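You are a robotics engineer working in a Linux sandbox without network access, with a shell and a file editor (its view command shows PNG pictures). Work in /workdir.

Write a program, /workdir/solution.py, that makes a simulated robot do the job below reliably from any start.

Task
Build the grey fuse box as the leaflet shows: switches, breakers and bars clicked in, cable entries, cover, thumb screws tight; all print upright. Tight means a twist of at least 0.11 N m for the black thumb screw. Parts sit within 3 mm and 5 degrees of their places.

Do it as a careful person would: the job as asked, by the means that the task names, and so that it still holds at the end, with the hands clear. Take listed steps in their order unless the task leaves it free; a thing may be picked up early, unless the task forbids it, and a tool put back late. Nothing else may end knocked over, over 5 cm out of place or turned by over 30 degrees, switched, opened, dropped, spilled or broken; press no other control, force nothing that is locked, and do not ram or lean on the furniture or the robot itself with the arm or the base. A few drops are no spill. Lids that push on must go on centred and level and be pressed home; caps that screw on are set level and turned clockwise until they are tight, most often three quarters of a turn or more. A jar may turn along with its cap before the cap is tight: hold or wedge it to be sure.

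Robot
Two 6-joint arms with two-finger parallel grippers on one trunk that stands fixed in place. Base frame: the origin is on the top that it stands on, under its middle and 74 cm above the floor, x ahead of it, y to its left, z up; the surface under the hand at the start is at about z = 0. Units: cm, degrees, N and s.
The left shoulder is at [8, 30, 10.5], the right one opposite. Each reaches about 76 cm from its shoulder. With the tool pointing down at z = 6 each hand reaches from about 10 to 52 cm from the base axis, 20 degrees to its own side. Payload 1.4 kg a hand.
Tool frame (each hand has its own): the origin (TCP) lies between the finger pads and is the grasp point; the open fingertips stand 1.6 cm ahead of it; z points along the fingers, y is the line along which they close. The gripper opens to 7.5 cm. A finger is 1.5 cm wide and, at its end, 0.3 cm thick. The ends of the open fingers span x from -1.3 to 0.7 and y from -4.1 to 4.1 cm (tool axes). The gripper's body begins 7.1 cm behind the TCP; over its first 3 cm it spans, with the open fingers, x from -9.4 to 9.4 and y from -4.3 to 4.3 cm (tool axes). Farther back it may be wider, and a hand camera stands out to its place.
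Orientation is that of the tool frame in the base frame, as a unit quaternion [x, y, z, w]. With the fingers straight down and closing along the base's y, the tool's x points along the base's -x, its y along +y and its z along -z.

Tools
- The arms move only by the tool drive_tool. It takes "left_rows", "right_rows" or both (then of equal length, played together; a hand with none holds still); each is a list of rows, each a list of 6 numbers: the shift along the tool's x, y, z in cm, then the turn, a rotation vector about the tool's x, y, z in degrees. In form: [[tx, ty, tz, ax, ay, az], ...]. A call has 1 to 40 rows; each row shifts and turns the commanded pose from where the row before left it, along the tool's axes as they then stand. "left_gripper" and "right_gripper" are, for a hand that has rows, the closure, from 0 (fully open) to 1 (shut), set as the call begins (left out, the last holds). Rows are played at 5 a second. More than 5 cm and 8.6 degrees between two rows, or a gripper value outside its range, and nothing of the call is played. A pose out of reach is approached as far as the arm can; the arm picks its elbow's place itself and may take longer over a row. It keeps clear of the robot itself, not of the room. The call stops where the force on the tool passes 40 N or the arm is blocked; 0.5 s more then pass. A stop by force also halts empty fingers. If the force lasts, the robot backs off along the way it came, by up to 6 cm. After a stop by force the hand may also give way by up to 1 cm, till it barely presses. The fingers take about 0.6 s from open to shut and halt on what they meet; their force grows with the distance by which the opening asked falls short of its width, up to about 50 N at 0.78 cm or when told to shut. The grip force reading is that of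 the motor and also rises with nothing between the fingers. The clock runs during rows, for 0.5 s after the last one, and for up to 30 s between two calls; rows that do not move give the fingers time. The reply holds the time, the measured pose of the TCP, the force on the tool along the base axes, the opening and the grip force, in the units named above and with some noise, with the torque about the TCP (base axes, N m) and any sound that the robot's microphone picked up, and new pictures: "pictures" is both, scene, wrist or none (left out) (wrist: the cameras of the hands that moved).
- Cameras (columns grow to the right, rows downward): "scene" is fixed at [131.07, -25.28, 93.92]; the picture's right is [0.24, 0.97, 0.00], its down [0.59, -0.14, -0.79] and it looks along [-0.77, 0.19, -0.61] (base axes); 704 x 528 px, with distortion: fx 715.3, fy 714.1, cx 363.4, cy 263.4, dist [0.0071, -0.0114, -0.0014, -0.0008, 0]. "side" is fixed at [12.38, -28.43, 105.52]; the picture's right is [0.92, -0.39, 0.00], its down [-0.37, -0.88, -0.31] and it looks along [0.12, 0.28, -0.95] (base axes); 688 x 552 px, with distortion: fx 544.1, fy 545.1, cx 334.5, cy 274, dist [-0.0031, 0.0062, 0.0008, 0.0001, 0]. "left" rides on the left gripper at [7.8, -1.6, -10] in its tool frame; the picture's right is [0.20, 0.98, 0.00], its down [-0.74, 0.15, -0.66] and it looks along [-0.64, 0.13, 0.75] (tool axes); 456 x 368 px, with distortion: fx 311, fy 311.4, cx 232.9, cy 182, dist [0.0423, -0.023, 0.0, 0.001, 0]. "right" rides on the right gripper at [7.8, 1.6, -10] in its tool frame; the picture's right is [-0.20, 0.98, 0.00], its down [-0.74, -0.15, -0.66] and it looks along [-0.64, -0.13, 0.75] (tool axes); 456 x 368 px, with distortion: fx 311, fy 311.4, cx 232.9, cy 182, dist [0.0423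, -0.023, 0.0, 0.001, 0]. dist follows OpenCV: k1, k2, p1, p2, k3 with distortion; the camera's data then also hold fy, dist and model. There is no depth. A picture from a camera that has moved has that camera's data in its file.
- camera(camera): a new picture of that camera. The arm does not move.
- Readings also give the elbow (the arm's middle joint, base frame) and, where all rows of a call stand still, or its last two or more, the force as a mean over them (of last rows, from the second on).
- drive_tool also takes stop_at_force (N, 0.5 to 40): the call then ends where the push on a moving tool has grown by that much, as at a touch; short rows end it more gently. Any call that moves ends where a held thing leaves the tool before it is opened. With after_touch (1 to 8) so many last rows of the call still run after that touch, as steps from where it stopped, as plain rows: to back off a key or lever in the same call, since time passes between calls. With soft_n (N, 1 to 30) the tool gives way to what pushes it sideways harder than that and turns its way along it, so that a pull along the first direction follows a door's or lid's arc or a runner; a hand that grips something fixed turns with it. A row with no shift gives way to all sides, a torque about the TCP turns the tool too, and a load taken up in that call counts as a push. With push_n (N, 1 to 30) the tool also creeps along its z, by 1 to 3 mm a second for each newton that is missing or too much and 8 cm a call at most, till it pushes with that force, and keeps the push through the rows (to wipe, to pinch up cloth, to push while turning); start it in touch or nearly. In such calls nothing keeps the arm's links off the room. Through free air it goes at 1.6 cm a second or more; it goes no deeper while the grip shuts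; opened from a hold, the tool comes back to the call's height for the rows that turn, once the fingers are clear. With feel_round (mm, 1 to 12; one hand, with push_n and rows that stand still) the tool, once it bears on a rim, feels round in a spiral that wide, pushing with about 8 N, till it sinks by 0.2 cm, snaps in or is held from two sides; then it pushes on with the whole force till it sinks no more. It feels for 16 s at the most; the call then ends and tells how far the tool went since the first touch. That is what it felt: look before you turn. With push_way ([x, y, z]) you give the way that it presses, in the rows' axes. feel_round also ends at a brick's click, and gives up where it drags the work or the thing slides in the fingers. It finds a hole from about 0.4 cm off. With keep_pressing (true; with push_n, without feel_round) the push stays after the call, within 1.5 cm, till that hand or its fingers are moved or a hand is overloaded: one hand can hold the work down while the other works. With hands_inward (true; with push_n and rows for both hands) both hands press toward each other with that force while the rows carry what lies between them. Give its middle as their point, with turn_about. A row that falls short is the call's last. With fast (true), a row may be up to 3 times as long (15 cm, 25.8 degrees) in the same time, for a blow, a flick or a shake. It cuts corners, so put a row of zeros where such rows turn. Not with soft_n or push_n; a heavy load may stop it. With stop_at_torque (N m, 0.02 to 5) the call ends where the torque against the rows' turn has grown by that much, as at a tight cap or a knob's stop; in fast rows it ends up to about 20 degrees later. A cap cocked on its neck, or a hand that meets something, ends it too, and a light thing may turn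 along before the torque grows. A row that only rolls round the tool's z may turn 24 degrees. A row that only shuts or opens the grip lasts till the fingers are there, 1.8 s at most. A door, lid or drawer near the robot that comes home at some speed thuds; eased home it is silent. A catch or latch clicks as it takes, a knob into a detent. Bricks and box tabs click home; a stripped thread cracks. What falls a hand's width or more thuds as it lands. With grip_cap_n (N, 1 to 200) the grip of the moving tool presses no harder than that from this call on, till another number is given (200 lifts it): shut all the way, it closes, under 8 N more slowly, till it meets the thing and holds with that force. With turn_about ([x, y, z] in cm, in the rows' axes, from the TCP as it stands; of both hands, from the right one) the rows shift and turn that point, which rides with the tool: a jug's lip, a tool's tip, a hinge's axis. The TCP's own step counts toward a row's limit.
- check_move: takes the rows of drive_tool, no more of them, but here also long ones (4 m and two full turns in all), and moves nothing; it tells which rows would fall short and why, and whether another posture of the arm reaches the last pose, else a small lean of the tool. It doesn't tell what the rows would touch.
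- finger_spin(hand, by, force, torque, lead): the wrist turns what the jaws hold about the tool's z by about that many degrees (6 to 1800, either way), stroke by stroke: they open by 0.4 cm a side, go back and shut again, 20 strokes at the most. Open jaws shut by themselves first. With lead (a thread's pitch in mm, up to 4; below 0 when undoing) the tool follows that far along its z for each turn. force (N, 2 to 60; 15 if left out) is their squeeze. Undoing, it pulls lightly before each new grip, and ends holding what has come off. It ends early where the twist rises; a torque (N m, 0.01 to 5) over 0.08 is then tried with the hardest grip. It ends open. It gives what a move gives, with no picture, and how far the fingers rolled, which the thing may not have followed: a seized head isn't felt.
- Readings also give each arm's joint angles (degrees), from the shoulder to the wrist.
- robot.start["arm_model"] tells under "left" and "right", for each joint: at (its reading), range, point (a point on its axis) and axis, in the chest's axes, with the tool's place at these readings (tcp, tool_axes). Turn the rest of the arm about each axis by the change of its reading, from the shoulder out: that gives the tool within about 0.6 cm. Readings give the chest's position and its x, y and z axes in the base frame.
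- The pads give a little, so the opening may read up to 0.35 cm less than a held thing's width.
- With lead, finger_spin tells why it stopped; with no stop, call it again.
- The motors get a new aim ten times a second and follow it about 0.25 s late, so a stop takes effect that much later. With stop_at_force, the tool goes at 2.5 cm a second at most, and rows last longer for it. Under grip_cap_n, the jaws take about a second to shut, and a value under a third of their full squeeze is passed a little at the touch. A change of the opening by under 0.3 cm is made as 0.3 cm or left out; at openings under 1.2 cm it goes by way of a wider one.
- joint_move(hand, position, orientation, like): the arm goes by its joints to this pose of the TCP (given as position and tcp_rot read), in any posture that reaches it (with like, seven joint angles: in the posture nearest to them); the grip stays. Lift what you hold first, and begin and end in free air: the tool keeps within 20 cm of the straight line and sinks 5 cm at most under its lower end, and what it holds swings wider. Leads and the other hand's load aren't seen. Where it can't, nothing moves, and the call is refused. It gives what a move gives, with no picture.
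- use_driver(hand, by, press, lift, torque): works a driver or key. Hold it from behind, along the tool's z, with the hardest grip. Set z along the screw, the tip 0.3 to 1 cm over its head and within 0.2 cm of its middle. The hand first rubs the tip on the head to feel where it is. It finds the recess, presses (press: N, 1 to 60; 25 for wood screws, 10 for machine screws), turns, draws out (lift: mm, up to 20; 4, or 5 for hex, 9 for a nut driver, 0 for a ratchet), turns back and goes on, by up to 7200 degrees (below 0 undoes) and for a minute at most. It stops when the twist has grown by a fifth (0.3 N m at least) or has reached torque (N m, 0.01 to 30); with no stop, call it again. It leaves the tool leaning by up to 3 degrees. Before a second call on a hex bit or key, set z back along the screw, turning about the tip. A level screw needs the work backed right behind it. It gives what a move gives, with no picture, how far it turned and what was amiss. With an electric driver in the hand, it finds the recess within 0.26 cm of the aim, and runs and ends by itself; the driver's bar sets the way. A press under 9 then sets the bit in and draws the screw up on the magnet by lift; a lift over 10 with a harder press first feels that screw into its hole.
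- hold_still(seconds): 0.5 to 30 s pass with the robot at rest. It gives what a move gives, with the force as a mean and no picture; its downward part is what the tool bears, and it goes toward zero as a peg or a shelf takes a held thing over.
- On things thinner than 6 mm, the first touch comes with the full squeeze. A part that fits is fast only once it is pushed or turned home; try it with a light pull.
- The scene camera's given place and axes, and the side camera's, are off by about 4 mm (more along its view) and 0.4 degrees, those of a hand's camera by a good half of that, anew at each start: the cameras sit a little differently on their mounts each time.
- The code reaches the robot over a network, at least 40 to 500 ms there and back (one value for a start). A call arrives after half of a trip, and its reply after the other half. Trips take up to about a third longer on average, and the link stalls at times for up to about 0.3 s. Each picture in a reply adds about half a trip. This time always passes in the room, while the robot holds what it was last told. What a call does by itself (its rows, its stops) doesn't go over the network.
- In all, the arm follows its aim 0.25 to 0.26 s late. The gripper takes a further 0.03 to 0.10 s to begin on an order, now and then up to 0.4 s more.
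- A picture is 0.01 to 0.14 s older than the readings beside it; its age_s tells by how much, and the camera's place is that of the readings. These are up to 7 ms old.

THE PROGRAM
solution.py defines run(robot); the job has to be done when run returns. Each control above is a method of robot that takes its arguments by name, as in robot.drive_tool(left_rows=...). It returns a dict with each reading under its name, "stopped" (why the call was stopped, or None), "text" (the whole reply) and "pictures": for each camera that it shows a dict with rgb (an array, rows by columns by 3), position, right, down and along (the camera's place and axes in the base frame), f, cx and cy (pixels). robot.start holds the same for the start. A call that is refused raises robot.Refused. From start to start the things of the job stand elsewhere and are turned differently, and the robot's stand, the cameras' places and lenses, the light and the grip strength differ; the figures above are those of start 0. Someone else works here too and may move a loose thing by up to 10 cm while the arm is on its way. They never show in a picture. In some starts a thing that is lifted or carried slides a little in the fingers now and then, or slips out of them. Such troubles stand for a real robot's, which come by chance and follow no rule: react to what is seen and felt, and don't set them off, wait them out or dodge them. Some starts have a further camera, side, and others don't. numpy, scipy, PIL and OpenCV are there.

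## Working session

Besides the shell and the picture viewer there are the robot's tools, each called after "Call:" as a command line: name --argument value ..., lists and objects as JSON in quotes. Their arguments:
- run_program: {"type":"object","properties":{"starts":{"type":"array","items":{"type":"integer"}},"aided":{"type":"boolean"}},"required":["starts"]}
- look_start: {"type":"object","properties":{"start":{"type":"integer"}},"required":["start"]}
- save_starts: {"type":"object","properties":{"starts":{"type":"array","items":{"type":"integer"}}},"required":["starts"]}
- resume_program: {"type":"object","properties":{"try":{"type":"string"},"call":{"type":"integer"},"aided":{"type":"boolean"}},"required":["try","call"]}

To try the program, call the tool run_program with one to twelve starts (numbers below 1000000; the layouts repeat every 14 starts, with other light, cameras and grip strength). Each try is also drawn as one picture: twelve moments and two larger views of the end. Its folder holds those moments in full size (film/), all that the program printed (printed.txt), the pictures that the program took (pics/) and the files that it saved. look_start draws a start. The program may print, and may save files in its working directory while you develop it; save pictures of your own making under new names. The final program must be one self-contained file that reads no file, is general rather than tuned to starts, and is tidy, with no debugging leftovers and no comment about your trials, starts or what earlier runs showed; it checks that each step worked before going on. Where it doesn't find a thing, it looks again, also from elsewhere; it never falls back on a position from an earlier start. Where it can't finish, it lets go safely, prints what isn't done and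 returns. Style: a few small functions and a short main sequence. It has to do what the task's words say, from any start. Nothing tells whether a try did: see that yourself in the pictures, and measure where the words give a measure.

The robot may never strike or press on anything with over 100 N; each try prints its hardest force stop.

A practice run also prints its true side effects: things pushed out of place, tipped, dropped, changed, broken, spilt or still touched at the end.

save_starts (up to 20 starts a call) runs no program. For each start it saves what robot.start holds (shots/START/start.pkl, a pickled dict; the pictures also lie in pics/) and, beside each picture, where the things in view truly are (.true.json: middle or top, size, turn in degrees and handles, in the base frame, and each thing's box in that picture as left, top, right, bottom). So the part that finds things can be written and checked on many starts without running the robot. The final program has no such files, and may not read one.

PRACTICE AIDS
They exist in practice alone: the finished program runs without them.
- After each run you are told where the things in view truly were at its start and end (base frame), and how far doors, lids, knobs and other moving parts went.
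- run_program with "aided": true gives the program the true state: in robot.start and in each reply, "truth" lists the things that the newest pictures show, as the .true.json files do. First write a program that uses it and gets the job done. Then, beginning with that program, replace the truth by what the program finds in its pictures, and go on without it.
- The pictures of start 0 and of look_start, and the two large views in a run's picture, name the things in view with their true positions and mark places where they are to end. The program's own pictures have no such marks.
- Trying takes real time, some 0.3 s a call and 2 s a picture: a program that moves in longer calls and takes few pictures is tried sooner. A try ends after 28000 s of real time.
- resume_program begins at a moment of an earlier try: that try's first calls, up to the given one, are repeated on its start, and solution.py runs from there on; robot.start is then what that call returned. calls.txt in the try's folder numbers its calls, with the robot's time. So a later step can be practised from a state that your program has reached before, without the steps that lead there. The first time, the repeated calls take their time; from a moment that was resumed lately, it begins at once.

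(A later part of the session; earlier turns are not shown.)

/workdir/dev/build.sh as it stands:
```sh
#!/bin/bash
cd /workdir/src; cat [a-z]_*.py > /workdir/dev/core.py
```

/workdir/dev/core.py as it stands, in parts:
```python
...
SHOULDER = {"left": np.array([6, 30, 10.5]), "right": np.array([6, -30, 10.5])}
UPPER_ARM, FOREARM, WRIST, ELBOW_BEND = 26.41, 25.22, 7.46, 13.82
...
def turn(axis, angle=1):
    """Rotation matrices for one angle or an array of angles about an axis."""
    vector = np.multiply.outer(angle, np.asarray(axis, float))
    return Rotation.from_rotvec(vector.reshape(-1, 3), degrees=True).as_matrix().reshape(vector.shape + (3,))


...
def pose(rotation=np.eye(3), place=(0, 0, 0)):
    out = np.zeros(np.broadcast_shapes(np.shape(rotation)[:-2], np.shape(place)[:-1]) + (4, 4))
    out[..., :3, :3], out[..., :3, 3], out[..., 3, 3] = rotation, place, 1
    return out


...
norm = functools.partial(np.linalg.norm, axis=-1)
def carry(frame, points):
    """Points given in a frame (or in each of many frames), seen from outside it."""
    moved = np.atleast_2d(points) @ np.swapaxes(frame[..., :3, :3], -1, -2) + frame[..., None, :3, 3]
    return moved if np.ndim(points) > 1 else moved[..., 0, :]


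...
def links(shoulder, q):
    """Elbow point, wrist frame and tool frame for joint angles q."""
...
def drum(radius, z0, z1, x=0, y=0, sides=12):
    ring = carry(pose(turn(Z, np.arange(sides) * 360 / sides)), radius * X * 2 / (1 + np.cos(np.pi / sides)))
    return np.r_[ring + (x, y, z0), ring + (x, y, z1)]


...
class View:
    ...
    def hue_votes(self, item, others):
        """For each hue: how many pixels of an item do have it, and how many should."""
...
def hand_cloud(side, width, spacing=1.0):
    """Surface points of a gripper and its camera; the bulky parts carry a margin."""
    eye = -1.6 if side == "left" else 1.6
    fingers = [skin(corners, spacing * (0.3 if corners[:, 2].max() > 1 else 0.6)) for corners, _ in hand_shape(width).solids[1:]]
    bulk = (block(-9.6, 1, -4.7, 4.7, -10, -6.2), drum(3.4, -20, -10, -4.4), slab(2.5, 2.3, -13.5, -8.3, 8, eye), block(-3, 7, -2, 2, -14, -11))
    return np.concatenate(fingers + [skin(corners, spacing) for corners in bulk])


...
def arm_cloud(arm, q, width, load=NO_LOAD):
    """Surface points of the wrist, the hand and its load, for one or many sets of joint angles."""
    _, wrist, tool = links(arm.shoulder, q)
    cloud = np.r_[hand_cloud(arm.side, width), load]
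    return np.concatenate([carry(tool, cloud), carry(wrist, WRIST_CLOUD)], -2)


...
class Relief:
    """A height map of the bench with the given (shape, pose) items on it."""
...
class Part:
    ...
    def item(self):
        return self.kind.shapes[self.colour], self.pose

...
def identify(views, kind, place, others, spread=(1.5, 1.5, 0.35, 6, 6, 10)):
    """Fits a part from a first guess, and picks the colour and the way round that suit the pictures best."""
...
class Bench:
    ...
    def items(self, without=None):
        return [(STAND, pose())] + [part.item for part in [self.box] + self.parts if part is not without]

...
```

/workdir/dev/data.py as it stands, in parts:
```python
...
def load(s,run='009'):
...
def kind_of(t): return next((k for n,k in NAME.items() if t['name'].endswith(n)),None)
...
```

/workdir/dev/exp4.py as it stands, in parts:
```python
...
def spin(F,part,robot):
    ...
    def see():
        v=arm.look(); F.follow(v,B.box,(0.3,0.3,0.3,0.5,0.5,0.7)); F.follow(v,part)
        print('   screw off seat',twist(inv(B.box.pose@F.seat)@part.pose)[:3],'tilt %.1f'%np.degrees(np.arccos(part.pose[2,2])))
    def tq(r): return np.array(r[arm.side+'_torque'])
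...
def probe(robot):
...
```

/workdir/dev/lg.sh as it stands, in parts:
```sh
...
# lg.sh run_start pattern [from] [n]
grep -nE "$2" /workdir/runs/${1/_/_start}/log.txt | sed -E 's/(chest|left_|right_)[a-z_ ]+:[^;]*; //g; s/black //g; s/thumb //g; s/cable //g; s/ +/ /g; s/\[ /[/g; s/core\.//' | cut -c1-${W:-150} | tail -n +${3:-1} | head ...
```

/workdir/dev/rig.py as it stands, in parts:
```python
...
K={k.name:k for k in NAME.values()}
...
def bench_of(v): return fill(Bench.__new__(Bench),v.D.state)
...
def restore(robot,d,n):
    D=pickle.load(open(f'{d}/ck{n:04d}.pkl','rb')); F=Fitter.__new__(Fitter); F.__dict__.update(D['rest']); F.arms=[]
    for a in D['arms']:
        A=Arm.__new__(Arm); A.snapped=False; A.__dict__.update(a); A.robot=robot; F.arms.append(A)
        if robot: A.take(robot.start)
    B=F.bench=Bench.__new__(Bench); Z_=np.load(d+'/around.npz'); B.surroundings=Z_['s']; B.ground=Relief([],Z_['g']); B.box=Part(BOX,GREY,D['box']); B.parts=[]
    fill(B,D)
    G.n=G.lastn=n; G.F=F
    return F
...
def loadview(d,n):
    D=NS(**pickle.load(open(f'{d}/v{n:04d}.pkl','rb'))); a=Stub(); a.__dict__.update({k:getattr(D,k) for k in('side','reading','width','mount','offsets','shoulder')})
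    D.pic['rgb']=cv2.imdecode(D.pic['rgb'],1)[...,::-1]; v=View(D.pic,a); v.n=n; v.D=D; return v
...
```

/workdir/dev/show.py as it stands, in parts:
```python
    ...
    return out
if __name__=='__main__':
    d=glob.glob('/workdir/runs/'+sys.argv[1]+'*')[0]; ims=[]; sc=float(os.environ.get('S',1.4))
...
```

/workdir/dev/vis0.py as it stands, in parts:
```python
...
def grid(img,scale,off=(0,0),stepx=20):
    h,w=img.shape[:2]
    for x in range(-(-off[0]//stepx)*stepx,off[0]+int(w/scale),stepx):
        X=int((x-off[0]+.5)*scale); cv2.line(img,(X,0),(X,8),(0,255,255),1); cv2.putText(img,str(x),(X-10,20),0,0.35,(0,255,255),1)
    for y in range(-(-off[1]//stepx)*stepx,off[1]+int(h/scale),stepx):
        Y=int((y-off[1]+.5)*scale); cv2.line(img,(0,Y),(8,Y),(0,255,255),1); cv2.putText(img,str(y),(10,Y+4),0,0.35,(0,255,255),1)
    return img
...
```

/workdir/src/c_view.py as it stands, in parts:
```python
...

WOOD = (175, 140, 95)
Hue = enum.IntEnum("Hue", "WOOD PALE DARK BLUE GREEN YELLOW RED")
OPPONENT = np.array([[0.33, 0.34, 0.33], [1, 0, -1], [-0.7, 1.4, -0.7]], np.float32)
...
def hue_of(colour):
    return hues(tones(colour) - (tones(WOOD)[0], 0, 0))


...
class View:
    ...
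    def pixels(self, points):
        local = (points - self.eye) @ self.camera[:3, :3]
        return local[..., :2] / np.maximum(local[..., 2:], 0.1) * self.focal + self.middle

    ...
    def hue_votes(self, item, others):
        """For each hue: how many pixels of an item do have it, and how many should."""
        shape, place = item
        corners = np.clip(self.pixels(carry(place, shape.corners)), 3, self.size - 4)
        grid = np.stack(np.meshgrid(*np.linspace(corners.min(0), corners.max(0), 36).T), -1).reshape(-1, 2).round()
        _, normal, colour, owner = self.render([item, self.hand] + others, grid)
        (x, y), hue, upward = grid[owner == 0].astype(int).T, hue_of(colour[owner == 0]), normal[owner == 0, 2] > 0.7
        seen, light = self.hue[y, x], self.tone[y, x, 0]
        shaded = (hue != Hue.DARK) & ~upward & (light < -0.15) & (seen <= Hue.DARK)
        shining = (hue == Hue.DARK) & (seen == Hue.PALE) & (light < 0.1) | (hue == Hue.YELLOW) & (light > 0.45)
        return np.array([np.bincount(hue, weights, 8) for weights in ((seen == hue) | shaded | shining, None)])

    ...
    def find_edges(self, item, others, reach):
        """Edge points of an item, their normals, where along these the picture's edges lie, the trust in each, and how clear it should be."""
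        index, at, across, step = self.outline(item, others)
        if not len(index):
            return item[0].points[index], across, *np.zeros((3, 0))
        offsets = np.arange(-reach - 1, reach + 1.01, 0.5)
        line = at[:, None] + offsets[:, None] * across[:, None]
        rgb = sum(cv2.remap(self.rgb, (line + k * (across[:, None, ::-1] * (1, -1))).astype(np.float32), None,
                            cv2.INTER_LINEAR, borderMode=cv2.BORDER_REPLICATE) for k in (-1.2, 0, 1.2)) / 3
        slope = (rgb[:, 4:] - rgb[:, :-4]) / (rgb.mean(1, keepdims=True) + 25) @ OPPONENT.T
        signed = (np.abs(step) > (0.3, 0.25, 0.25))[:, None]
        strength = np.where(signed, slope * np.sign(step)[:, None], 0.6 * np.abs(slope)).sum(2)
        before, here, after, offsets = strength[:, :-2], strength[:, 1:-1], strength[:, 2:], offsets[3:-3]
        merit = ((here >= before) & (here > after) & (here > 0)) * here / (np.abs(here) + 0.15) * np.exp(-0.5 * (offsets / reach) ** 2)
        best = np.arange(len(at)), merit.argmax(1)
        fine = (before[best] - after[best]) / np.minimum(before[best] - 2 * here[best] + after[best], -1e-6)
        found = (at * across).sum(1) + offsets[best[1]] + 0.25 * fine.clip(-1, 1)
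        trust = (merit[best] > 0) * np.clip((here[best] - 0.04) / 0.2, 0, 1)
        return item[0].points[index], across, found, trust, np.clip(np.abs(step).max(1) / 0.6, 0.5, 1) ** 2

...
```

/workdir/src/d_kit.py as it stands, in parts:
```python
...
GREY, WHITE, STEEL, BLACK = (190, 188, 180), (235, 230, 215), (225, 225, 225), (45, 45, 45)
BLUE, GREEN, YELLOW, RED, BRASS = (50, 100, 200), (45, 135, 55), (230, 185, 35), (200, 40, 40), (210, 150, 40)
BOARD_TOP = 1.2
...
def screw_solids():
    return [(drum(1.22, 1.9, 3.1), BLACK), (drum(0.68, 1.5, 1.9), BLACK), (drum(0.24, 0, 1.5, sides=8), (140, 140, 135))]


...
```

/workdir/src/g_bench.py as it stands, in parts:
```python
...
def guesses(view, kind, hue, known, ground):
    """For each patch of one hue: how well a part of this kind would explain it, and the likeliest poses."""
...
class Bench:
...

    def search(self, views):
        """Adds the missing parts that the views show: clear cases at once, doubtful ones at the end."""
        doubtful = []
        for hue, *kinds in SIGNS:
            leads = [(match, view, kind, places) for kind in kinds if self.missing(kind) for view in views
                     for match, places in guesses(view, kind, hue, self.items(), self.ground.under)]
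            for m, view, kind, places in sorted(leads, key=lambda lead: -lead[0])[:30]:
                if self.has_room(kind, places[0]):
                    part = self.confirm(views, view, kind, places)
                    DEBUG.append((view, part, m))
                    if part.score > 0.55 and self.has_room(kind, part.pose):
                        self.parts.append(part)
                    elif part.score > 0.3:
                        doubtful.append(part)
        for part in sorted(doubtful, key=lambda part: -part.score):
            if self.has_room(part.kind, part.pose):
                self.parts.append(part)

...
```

View /workdir/v/m.png

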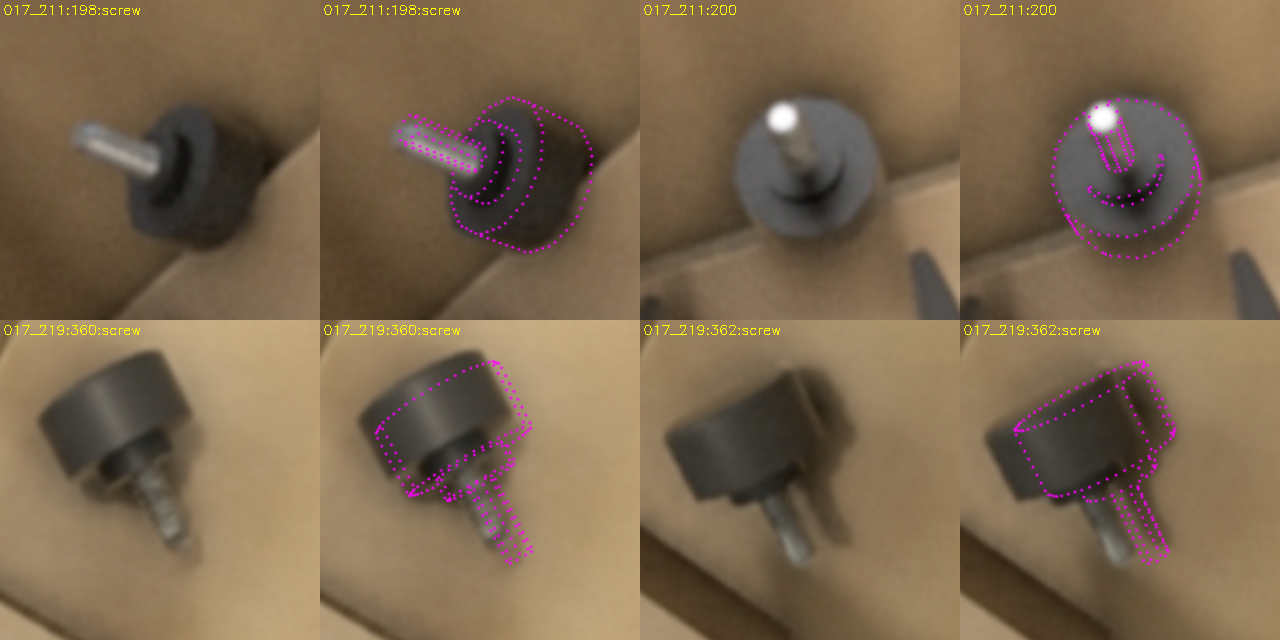

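```bash
cd /workdir; cat > dev/exset.py <<'E'
"""offline test of examine on saved views: exset.py runs... ; K=kind suffix"""
from rig import *
def cases(pats):
    for pat in pats:
        for d in sorted(glob.glob('/workdir/runs/'+pat+'*')):
            if not os.path.exists(d+'/log.txt'): continue
            vs=sorted(int(f[-8:-4]) for f in glob.glob(d+'/v*.pkl')); seen=[]
            for m in re.finditer(r'== ck (\d+) \w+ ([a-z ]+)\n',open(d+'/log.txt').read()):
                n=int(m[1]); k=K.get(m[2]); ns=[v for v in vs if v>n][:2]
                if not k or len(ns)<2 or k.name[-5:] not in os.environ.get('K',k.name): continue
                V=[loadview(d,x) for x in ns]; B=bench_of(V[1]); c=[p for p in B.parts if p.kind is k]
                if not c or not V[1].D.truth: continue
                p=min(c,key=lambda p:sum(norm(v.pixels(p.centre)-(228,100))-0 for v in V)); T=[t for t in V[1].D.truth if kind_of(t) is k]
                if not T: continue
                t=min(T,key=lambda t:norm(p.centre-t['centre']))
                if sum(norm(np.array(t['centre'])-s)<.3 for s in seen)>1: continue
                seen.append(np.array(t['centre'])); Zs=np.load(d+'/around.npz'); B.surroundings=Zs['s']; B.ground=Relief([],Zs['g'])
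                yield d.split('/')[-1].replace('start','')+':%d'%ns[1],V,B,p,t
if __name__=='__main__':
    R={}
    for name,V,B,p,t in cases(sys.argv[1:]):
        t0=time.time(); off=norm(p.centre-t['centre']); f=B.review(V,p) if hasattr(B,'review') else identify(V,p.kind,p.pose,B.items(p),(1,1,.4,6,6,10))
        e=f.centre-t['centre']; dt=np.degrees(np.arccos(f.pose[2,2].clip(-1,1)))-t['tilt']
        if off<2: R.setdefault(p.kind.name,[]).append((f.score,*e,abs(dt),time.time()-t0))
        if off>2 or f.score<float(os.environ.get('T',.45)) or norm(e)>.7 or abs(dt)>8: print(name,p.kind.name[-5:],'%.2f'%f.score,'off %.1f'%off,e.round(1),'tilt %d %+d'%(t['tilt'],dt))
    for k,r in R.items(): r=np.array(r); print(k,len(r),'score',np.percentile(r[:,0],[10,50]).round(2),'mean',r[:,1:4].mean(0).round(2),'sd',r[:,1:4].std(0).round(2),'tilt %.1f'%r[:,4].mean(),'%.1fs'%r[:,5].mean())
E
T=0 dev/py dev/exset.py 013 016 017 | tail -12
sed -i 's/(drum(0.24, 0, 1.5, sides=8), (140, 140, 135))/(drum(0.24, 0, 1.5), (140, 140, 135))/' src/d_kit.py
python3 - <<'E'
p='/workdir/src/c_view.py'; s=open(p).read()
s=s.replace("offsets = np.arange(-reach - 1, reach + 1.01, 0.5)","offsets = np.arange(-reach - 1.5, reach + 1.51, 0.5)").replace("(rgb[:, 4:] - rgb[:, :-4])","(rgb[:, 6:] - rgb[:, :-6])").replace("offsets[3:-3]","offsets[4:-4]")
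open(p,'w').write(s)
E
bash dev/build.sh; echo; T=0 dev/py dev/exset.py 013 016 017 | tail -12
```

```text
016_199:147 cover 0.83 off 0.5 [-0.2  0.1 -0.9] tilt 0 +1
016_199:231 screw 0.67 off 0.3 [0.5 0.4 0.4] tilt 61 -2
016_202:54 entry 0.30 off 0.3 [0.2 0.1 0.2] tilt 0 +11
016_202:285 screw 0.00 off 0.9 [0.3 0.4 0.8] tilt 61 +114
016_202:292 screw 0.21 off 1.0 [0.3 0.6 0.7] tilt 61 +115
016_203:109 entry 0.30 off 0.6 [-0.5 -0.1 -0.6] tilt 22 +155
016_203:367 screw 0.00 off 9.6 [-6.3  7.1 -0. ] tilt 93 +0
breaker 5 score [0.62 0.67] mean [0.14 0.16 0.07] sd [0.04 0.1  0.11] tilt 0.5 0.2s
bar 6 score [0.   0.58] mean [-0.33  0.4   0.23] sd [0.72 0.44 0.17] tilt 5.9 0.0s
cable entry 22 score [0.3  0.65] mean [0.03 0.02 0.06] sd [0.25 0.17 0.3 ] tilt 13.1 0.1s
cover 10 score [0.8  0.87] mean [ 0.09 -0.18 -0.06] sd [0.21 0.22 0.32] tilt 0.6 0.2s
thumb screw 32 score [0.   0.41] mean [0.11 0.04 0.03] sd [0.25 0.25 0.29] tilt 8.9 0.1s

016_199:147 cover 0.84 off 0.5 [-0.2  0.1 -0.9] tilt 0 +1
016_202:54 entry 0.32 off 0.3 [0.2 0.  0.2] tilt 0 +11
016_202:285 screw 0.21 off 0.9 [0.3 0.4 0.9] tilt 61 +114
016_202:292 screw 0.25 off 1.0 [0.4 0.5 0.7] tilt 61 +113
016_203:109 entry 0.33 off 0.6 [-0.4 -0.2 -0.6] tilt 22 -21
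016_203:367 screw 0.00 off 9.6 [-5.8  7.8 -0.1] tilt 93 +0
017_219:362 screw 0.23 off 0.4 [ 0.2 -0.2 -0.6] tilt 93 -4
breaker 5 score [0.64 0.68] mean [0.14 0.15 0.05] sd [0.03 0.09 0.13] tilt 0.7 0.2s
bar 6 score [0.   0.58] mean [-0.32  0.41  0.22] sd [0.7  0.45 0.15] tilt 6.0 0.0s
cable entry 22 score [0.33 0.62] mean [0.05 0.04 0.07] sd [0.23 0.18 0.29] tilt 6.8 0.1s
cover 10 score [0.63 0.88] mean [ 0.09 -0.17 -0.06] sd [0.21 0.22 0.33] tilt 0.6 0.2s
thumb screw 32 score [0.23 0.41] mean [0.14 0.03 0.02] sd [0.27 0.22 0.29] tilt 8.8 0.1s
```

```bash
cd /workdir; cat > /tmp/t.py <<'E'
from exset import *
R={}
for name,V,B,p,t in cases(['013','015','016','017']):
    if p.kind not in (SCREW,ENTRY,BAR): continue
    f=identify(V,p.kind,p.pose,B.items(p),(1,1,.4,6,6,10))
    if norm(f.centre-t['centre'])>.6 or f.score==0: continue
    pl,e=fit(V,f.item,B.items(p),(1,1,.4,6,6,10),(3,2)); g,tot=sum(v.hue_votes((f.item[0],x),B.items(p)) for v,x in zip(V,pl))
    R.setdefault(p.kind.name+' %d'%(t['tilt']>45),[]).append(np.r_[e,(g/(tot+1e-9))[2:7],tot[2:7]/tot.sum()])
for k,r in R.items(): r=np.array(r); print(k,len(r),'edges',np.percentile(r[:,0],[10,50]).round(2),'PALE DARK BLUE GREEN YELLOW',[np.percentile(r[r[:,6+i]>0,1+i],[10,50]).round(2).tolist() for i in range(5) if r[:,6+i].max()>0],r[:,6:].mean(0).round(2))
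E
dev/py /tmp/t.py
```

```text
bar 1 6 edges [0.68 0.86] PALE DARK BLUE GREEN YELLOW [[0.95, 0.98], [0.98, 0.98], [0.66, 0.73]] [0.   0.   0.35 0.32 0.33]
bar 0 3 edges [0.62 0.63] PALE DARK BLUE GREEN YELLOW [[0.45, 0.45], [0.7, 0.72], [0.23, 0.28]] [0.   0.   0.12 0.27 0.61]
cable entry 0 18 edges [0.44 0.61] PALE DARK BLUE GREEN YELLOW [[0.88, 0.93], [0.77, 0.97]] [0.02 0.98 0.   0.   0.  ]
thumb screw 1 23 edges [0.39 0.58] PALE DARK BLUE GREEN YELLOW [[0.29, 0.46], [0.72, 0.84]] [0.17 0.83 0.   0.   0.  ]
thumb screw 0 3 edges [0.86 0.87] PALE DARK BLUE GREEN YELLOW [[1.0, 1.0]] [0. 1. 0. 0. 0.]
cable entry 1 2 edges [0.72 0.77] PALE DARK BLUE GREEN YELLOW [[0.91, 0.94], [1.0, 1.0]] [0.16 0.84 0.   0.   0.  ]
```

```bash
cd /workdir; python3 - <<'E'
def sub(p,*pairs):
    s=open(p).read()
    for a,b in pairs:
        assert a in s,(p,a); s=s.replace(a,b)
    open(p,'w').write(s)
sub('src/c_view.py',('WOOD = (175, 140, 95)\n','WOOD, BRASS, ZINC = (175, 140, 95), (210, 150, 40), (145, 145, 140)\n'),
 ('''        """For each hue: how many pixels of an item do have it, and how many should."""''','''        """For each hue: how many pixels of an item do have it, and how many should. Shiny metal has no vote."""'''),
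 ('''        (x, y), hue, upward = grid[owner == 0].astype(int).T, hue_of(colour[owner == 0]), normal[owner == 0, 2] > 0.7
''','''        own = (owner == 0) & (colour != BRASS).any(1) & (colour != ZINC).any(1)
        (x, y), hue, upward = grid[own].astype(int).T, hue_of(colour[own]), normal[own, 2] > 0.7
'''))
sub('src/d_kit.py',('BLUE, GREEN, YELLOW, RED, BRASS = (50, 100, 200), (45, 135, 55), (230, 185, 35), (200, 40, 40), (210, 150, 40)','BLUE, GREEN, YELLOW, RED = (50, 100, 200), (45, 135, 55), (230, 185, 35), (200, 40, 40)'),
 ('(drum(0.24, 0, 1.5), (140, 140, 135))','(drum(0.24, 0, 1.5), ZINC)'))
sub('src/g_bench.py',('''    def search(self, views):''','''    def review(self, views, part):
        """The likeliest account of a part in close views: where it was, a little beside that, or lying in another way."""
        others, spread = self.items(part), (1, 1, 0.4, 6, 6, 10)
        best = identify(views, part.kind, part.pose, others, spread)
        if best.score < 0.75:
            starts = list(pose(place=0.5 * np.r_[np.eye(3), -np.eye(3)]) @ part.pose)
            for view, hue in itertools.product(views, part.kind.signs):
                for _, places in guesses(view, part.kind, hue, others, self.ground.under):
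                    starts += [place for place in places if norm(carry(place, part.kind.shape.centre) - part.centre) < 2 + part.kind.shape.radius / 2]
            best = max([best] + [identify(views, part.kind, place, others, spread) for place in starts], key=lambda found: found.score)
        return best

    def search(self, views):'''))
E
bash dev/build.sh; T=0.45 dev/py dev/exset.py 013 015 016 017 | tail -22
```

```text
015_1:518 bar 0.95 off 4.3 [ 1.  -0.5  0.1] tilt 90 +0
015_1:592 bar 0.37 off 1.7 [0.5 0.3 0.9] tilt 0 +3
015_1:764 bar 0.00 off 1.3 [ 0.8  0.9 -0.9] tilt 39 -35
016_197:200 screw 0.00 off 0.2 [ 0.3  0.3 -0. ] tilt 93 +0
016_199:104 entry 0.40 off 0.5 [-0.2 -0.1  0.3] tilt 0 +4
016_199:147 entry 0.52 off 0.8 [ 0.4 -0.3  0.8] tilt 90 -89
016_199:147 cover 0.84 off 0.5 [-0.2  0.1 -0.9] tilt 0 +1
016_199:231 screw 0.78 off 0.3 [0.5 0.5 0.3] tilt 61 -2
016_201:168 screw 0.33 off 0.3 [-0.3  0.1 -0.3] tilt 93 -2
016_202:285 screw 0.25 off 0.9 [0.3 0.4 1.4] tilt 61 +114
016_203:216 screw 0.63 off 0.3 [-0.3 -0.1 -0.7] tilt 101 +1
016_203:367 screw 0.00 off 9.6 [-5.8  7.8 -0.1] tilt 93 +0
016_205:231 screw 0.48 off 0.2 [ 0.   0.1 -0.7] tilt 93 +0
017_211:175 screw 0.33 off 0.0 [-0.3  0.   0.1] tilt 137 +5
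017_219:126 entry 0.66 off 0.3 [-0.7  0.2  0.8] tilt 0 +92
017_219:190 screw 0.43 off 0.2 [-0.1  0.  -0.1] tilt 93 +0
017_219:326 screw 0.45 off 0.2 [ 0.3  0.  -0.2] tilt 93 +1
breaker 5 score [0.64 0.69] mean [0.14 0.15 0.04] sd [0.04 0.09 0.13] tilt 0.8 1.2s
bar 14 score [0.42 0.82] mean [ 0.22  0.2  -0.03] sd [0.22 0.28 0.39] tilt 4.4 0.5s
cable entry 24 score [0.52 0.7 ] mean [-0.    0.03  0.16] sd [0.25 0.16 0.28] tilt 9.2 1.0s
cover 11 score [0.66 0.9 ] mean [ 0.1  -0.17 -0.04] sd [0.2  0.21 0.32] tilt 0.6 0.9s
thumb screw 32 score [0.34 0.58] mean [ 0.12  0.05 -0.04] sd [0.27 0.21 0.37] tilt 5.2 0.9s
```

```bash
cd /workdir; cat > /tmp/t2.py <<'E'
from rig import *
D=pickle.load(open('/workdir/runs/017_start210/probe.pkl','rb'))
bad=np.array(['body' in t and bool(re.search(r'row (\d, )*6 ',t)) for *_,t in D]); ok=np.array(['every row' in t for *_,t in D]); print(bad.sum(),ok.sum())
rows=[]
for side,q0,q,t in D:
    a=NS(side=side,shoulder=SHOULDER[side]); e,w,T=links(a.shoulder,q); c=arm_cloud(a,q,7.5); h=carry(T,hand_cloud(side,7.5))
    def seg(P,s,e):
        way=e-s; sh=np.clip((P-s)@way/(way@way),0,1); return norm(P-s-sh[:,None]*way).min()
    sh=a.shoulder; wc=carry(w,-WRIST*Z)
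    rows.append((seg(c,sh*[1,1,0],sh+2*Z),seg(c,np.zeros(3),60*Z),seg(h,sh+2*turn(Z,q[0])[:,0],e),seg(h,e,wc),seg(np.linspace(e,wc,9),np.zeros(3),60*Z),seg(np.linspace(e,sh,9),np.zeros(3),60*Z),*q[1:5]))
R=np.array(rows); names='base pole upper fore forepole upperpole q2 q3 q4 q5'.split(); left=np.ones(len(R),bool)
for it in range(5):
    best=(0,)
    for i,n in enumerate(names):
        for sg in (1,-1):
            for th in np.percentile(sg*R[left,i],np.arange(1,40,.5)):
                m=left&(sg*R[:,i]<th); g=(m&bad).sum()-0.7*(m&ok).sum()
                if g>best[0]: best=(g,n,sg,th,(m&bad).sum(),(m&ok).sum(),m)
    if len(best)==1: break
    print(best[1:6]); left&=~best[6]
print('left bad',(left&bad).sum()); print(R[left&bad][:8].round(1))
E
dev/py /tmp/t2.py
```

```text
304 1191
('upper', 1, np.float64(4.891312059231113), np.int64(154), np.int64(86))
('forepole', 1, np.float64(5.192154966947117), np.int64(13), np.int64(9))
('pole', 1, np.float64(2.753023253721253), np.int64(6), np.int64(7))
left bad 131
[[  7.8  38.4   5.9   4.1  20.3  20.3 -28.3 145.   63.4   0.1]
 [  9.    8.2   7.2   3.9  21.4  29.2   0.1 131.8  78.6  -8.5]
 [  8.4  10.3   6.6   4.1  25.8  30.6 -19.7 140.6  65.4  -2.4]
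 [ 12.1   4.7   6.5   3.9  10.5  25.9   6.8 114.   79.2  -5.6]
 [  8.9  38.8   8.7   3.7  38.7  30.6  17.5 125.1  81.9  -5.2]
 [ 16.5   3.5  14.3   3.9  11.2  26.1   6.2 125.7  57.2  12. ]
 [  6.    3.6   5.    3.6  10.1  25.2   7.9 141.3  73.9  20.8]
 [  8.1  13.9   6.4   3.6  24.8  30.6 -38.  152.4  48.  -20.6]]
```

```bash
cd /workdir; cat > /tmp/t2.py <<'E'
from rig import *
D=pickle.load(open('/workdir/runs/017_start210/probe.pkl','rb'))
bad=np.array(['body' in t and bool(re.search(r'row (\d, )*6 ',t)) for *_,t in D]); ok=np.array(['every row' in t for *_,t in D])
rows=[]
def seg(P,s,e):
    P=np.atleast_2d(P); way=e-s; sh=np.clip((P-s)@way/(way@way),0,1); return norm(P-s-sh[:,None]*way).min()
for side,q0,q,t in D:
    sh=SHOULDER[side]; e,w,T=links(sh,q); wc=carry(w,-WRIST*Z); ey=-1.6 if side=='left' else 1.6
    P=dict(cam=carry(T,np.array([8.,ey,-11])),camtop=carry(T,np.array([9.,ey,-14])),tip=carry(T,np.array([[0,3.7,0],[0,-3.7,0.]])),rail=carry(T,np.array([[-4.4,5,-7],[-4.4,-5,-7.]])),root=carry(T,np.array([[-9,5,-6],[-9,-5,-6.]])),
       body=carry(T,np.array([[-4.4,0,-8],[-4.4,0,-12],[-4.4,0,-16.6]])),fore=np.linspace(e,wc,9),j4=wc,j5=w[:3,3],upper=np.linspace(sh,e,9))
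    S=dict(base=(sh*[1,1,0],sh),basetop=(sh-Z,sh+Z),pole=(np.zeros(3),60*Z),foot=(np.zeros(3),10*Z),upper=(sh+2*turn(Z,q[0])[:,0],e),fore=(e,wc))
    f={a+'-'+b:seg(P[a],*S[b]) for a in P for b in S if a!=b}; f.update(q3=-q[2],q4=-q[3],q5=-abs(q[4]))
    rows.append(list(f.values())); names=list(f)
R=np.array(rows); left=np.ones(len(R),bool)
for it in range(7):
    best=(0,)
    for i,n in enumerate(names):
        for th in np.percentile(R[left,i],np.arange(.5,30,.5)):
            m=left&(R[:,i]<th); g=(m&bad).sum()-0.6*(m&ok).sum()
            if g>best[0]: best=(g,n,round(th,1),int((m&bad).sum()),int((m&ok).sum()),m)
    if len(best)==1: break
    print(best[1:5]); left&=~best[5]
print('left bad',(left&bad).sum(),'ok',(left&ok).sum())
E
dev/py /tmp/t2.py
```

```text
('body-base', np.float64(15.3), 180, 90)
('tip-foot', np.float64(7.1), 25, 12)
('fore-foot', np.float64(18.7), 23, 15)
('cam-base', np.float64(9.0), 7, 5)
('upper-pole', np.float64(11.7), 3, 2)
('rail-upper', np.float64(9.1), 5, 7)
left bad 61 ok 1060
```

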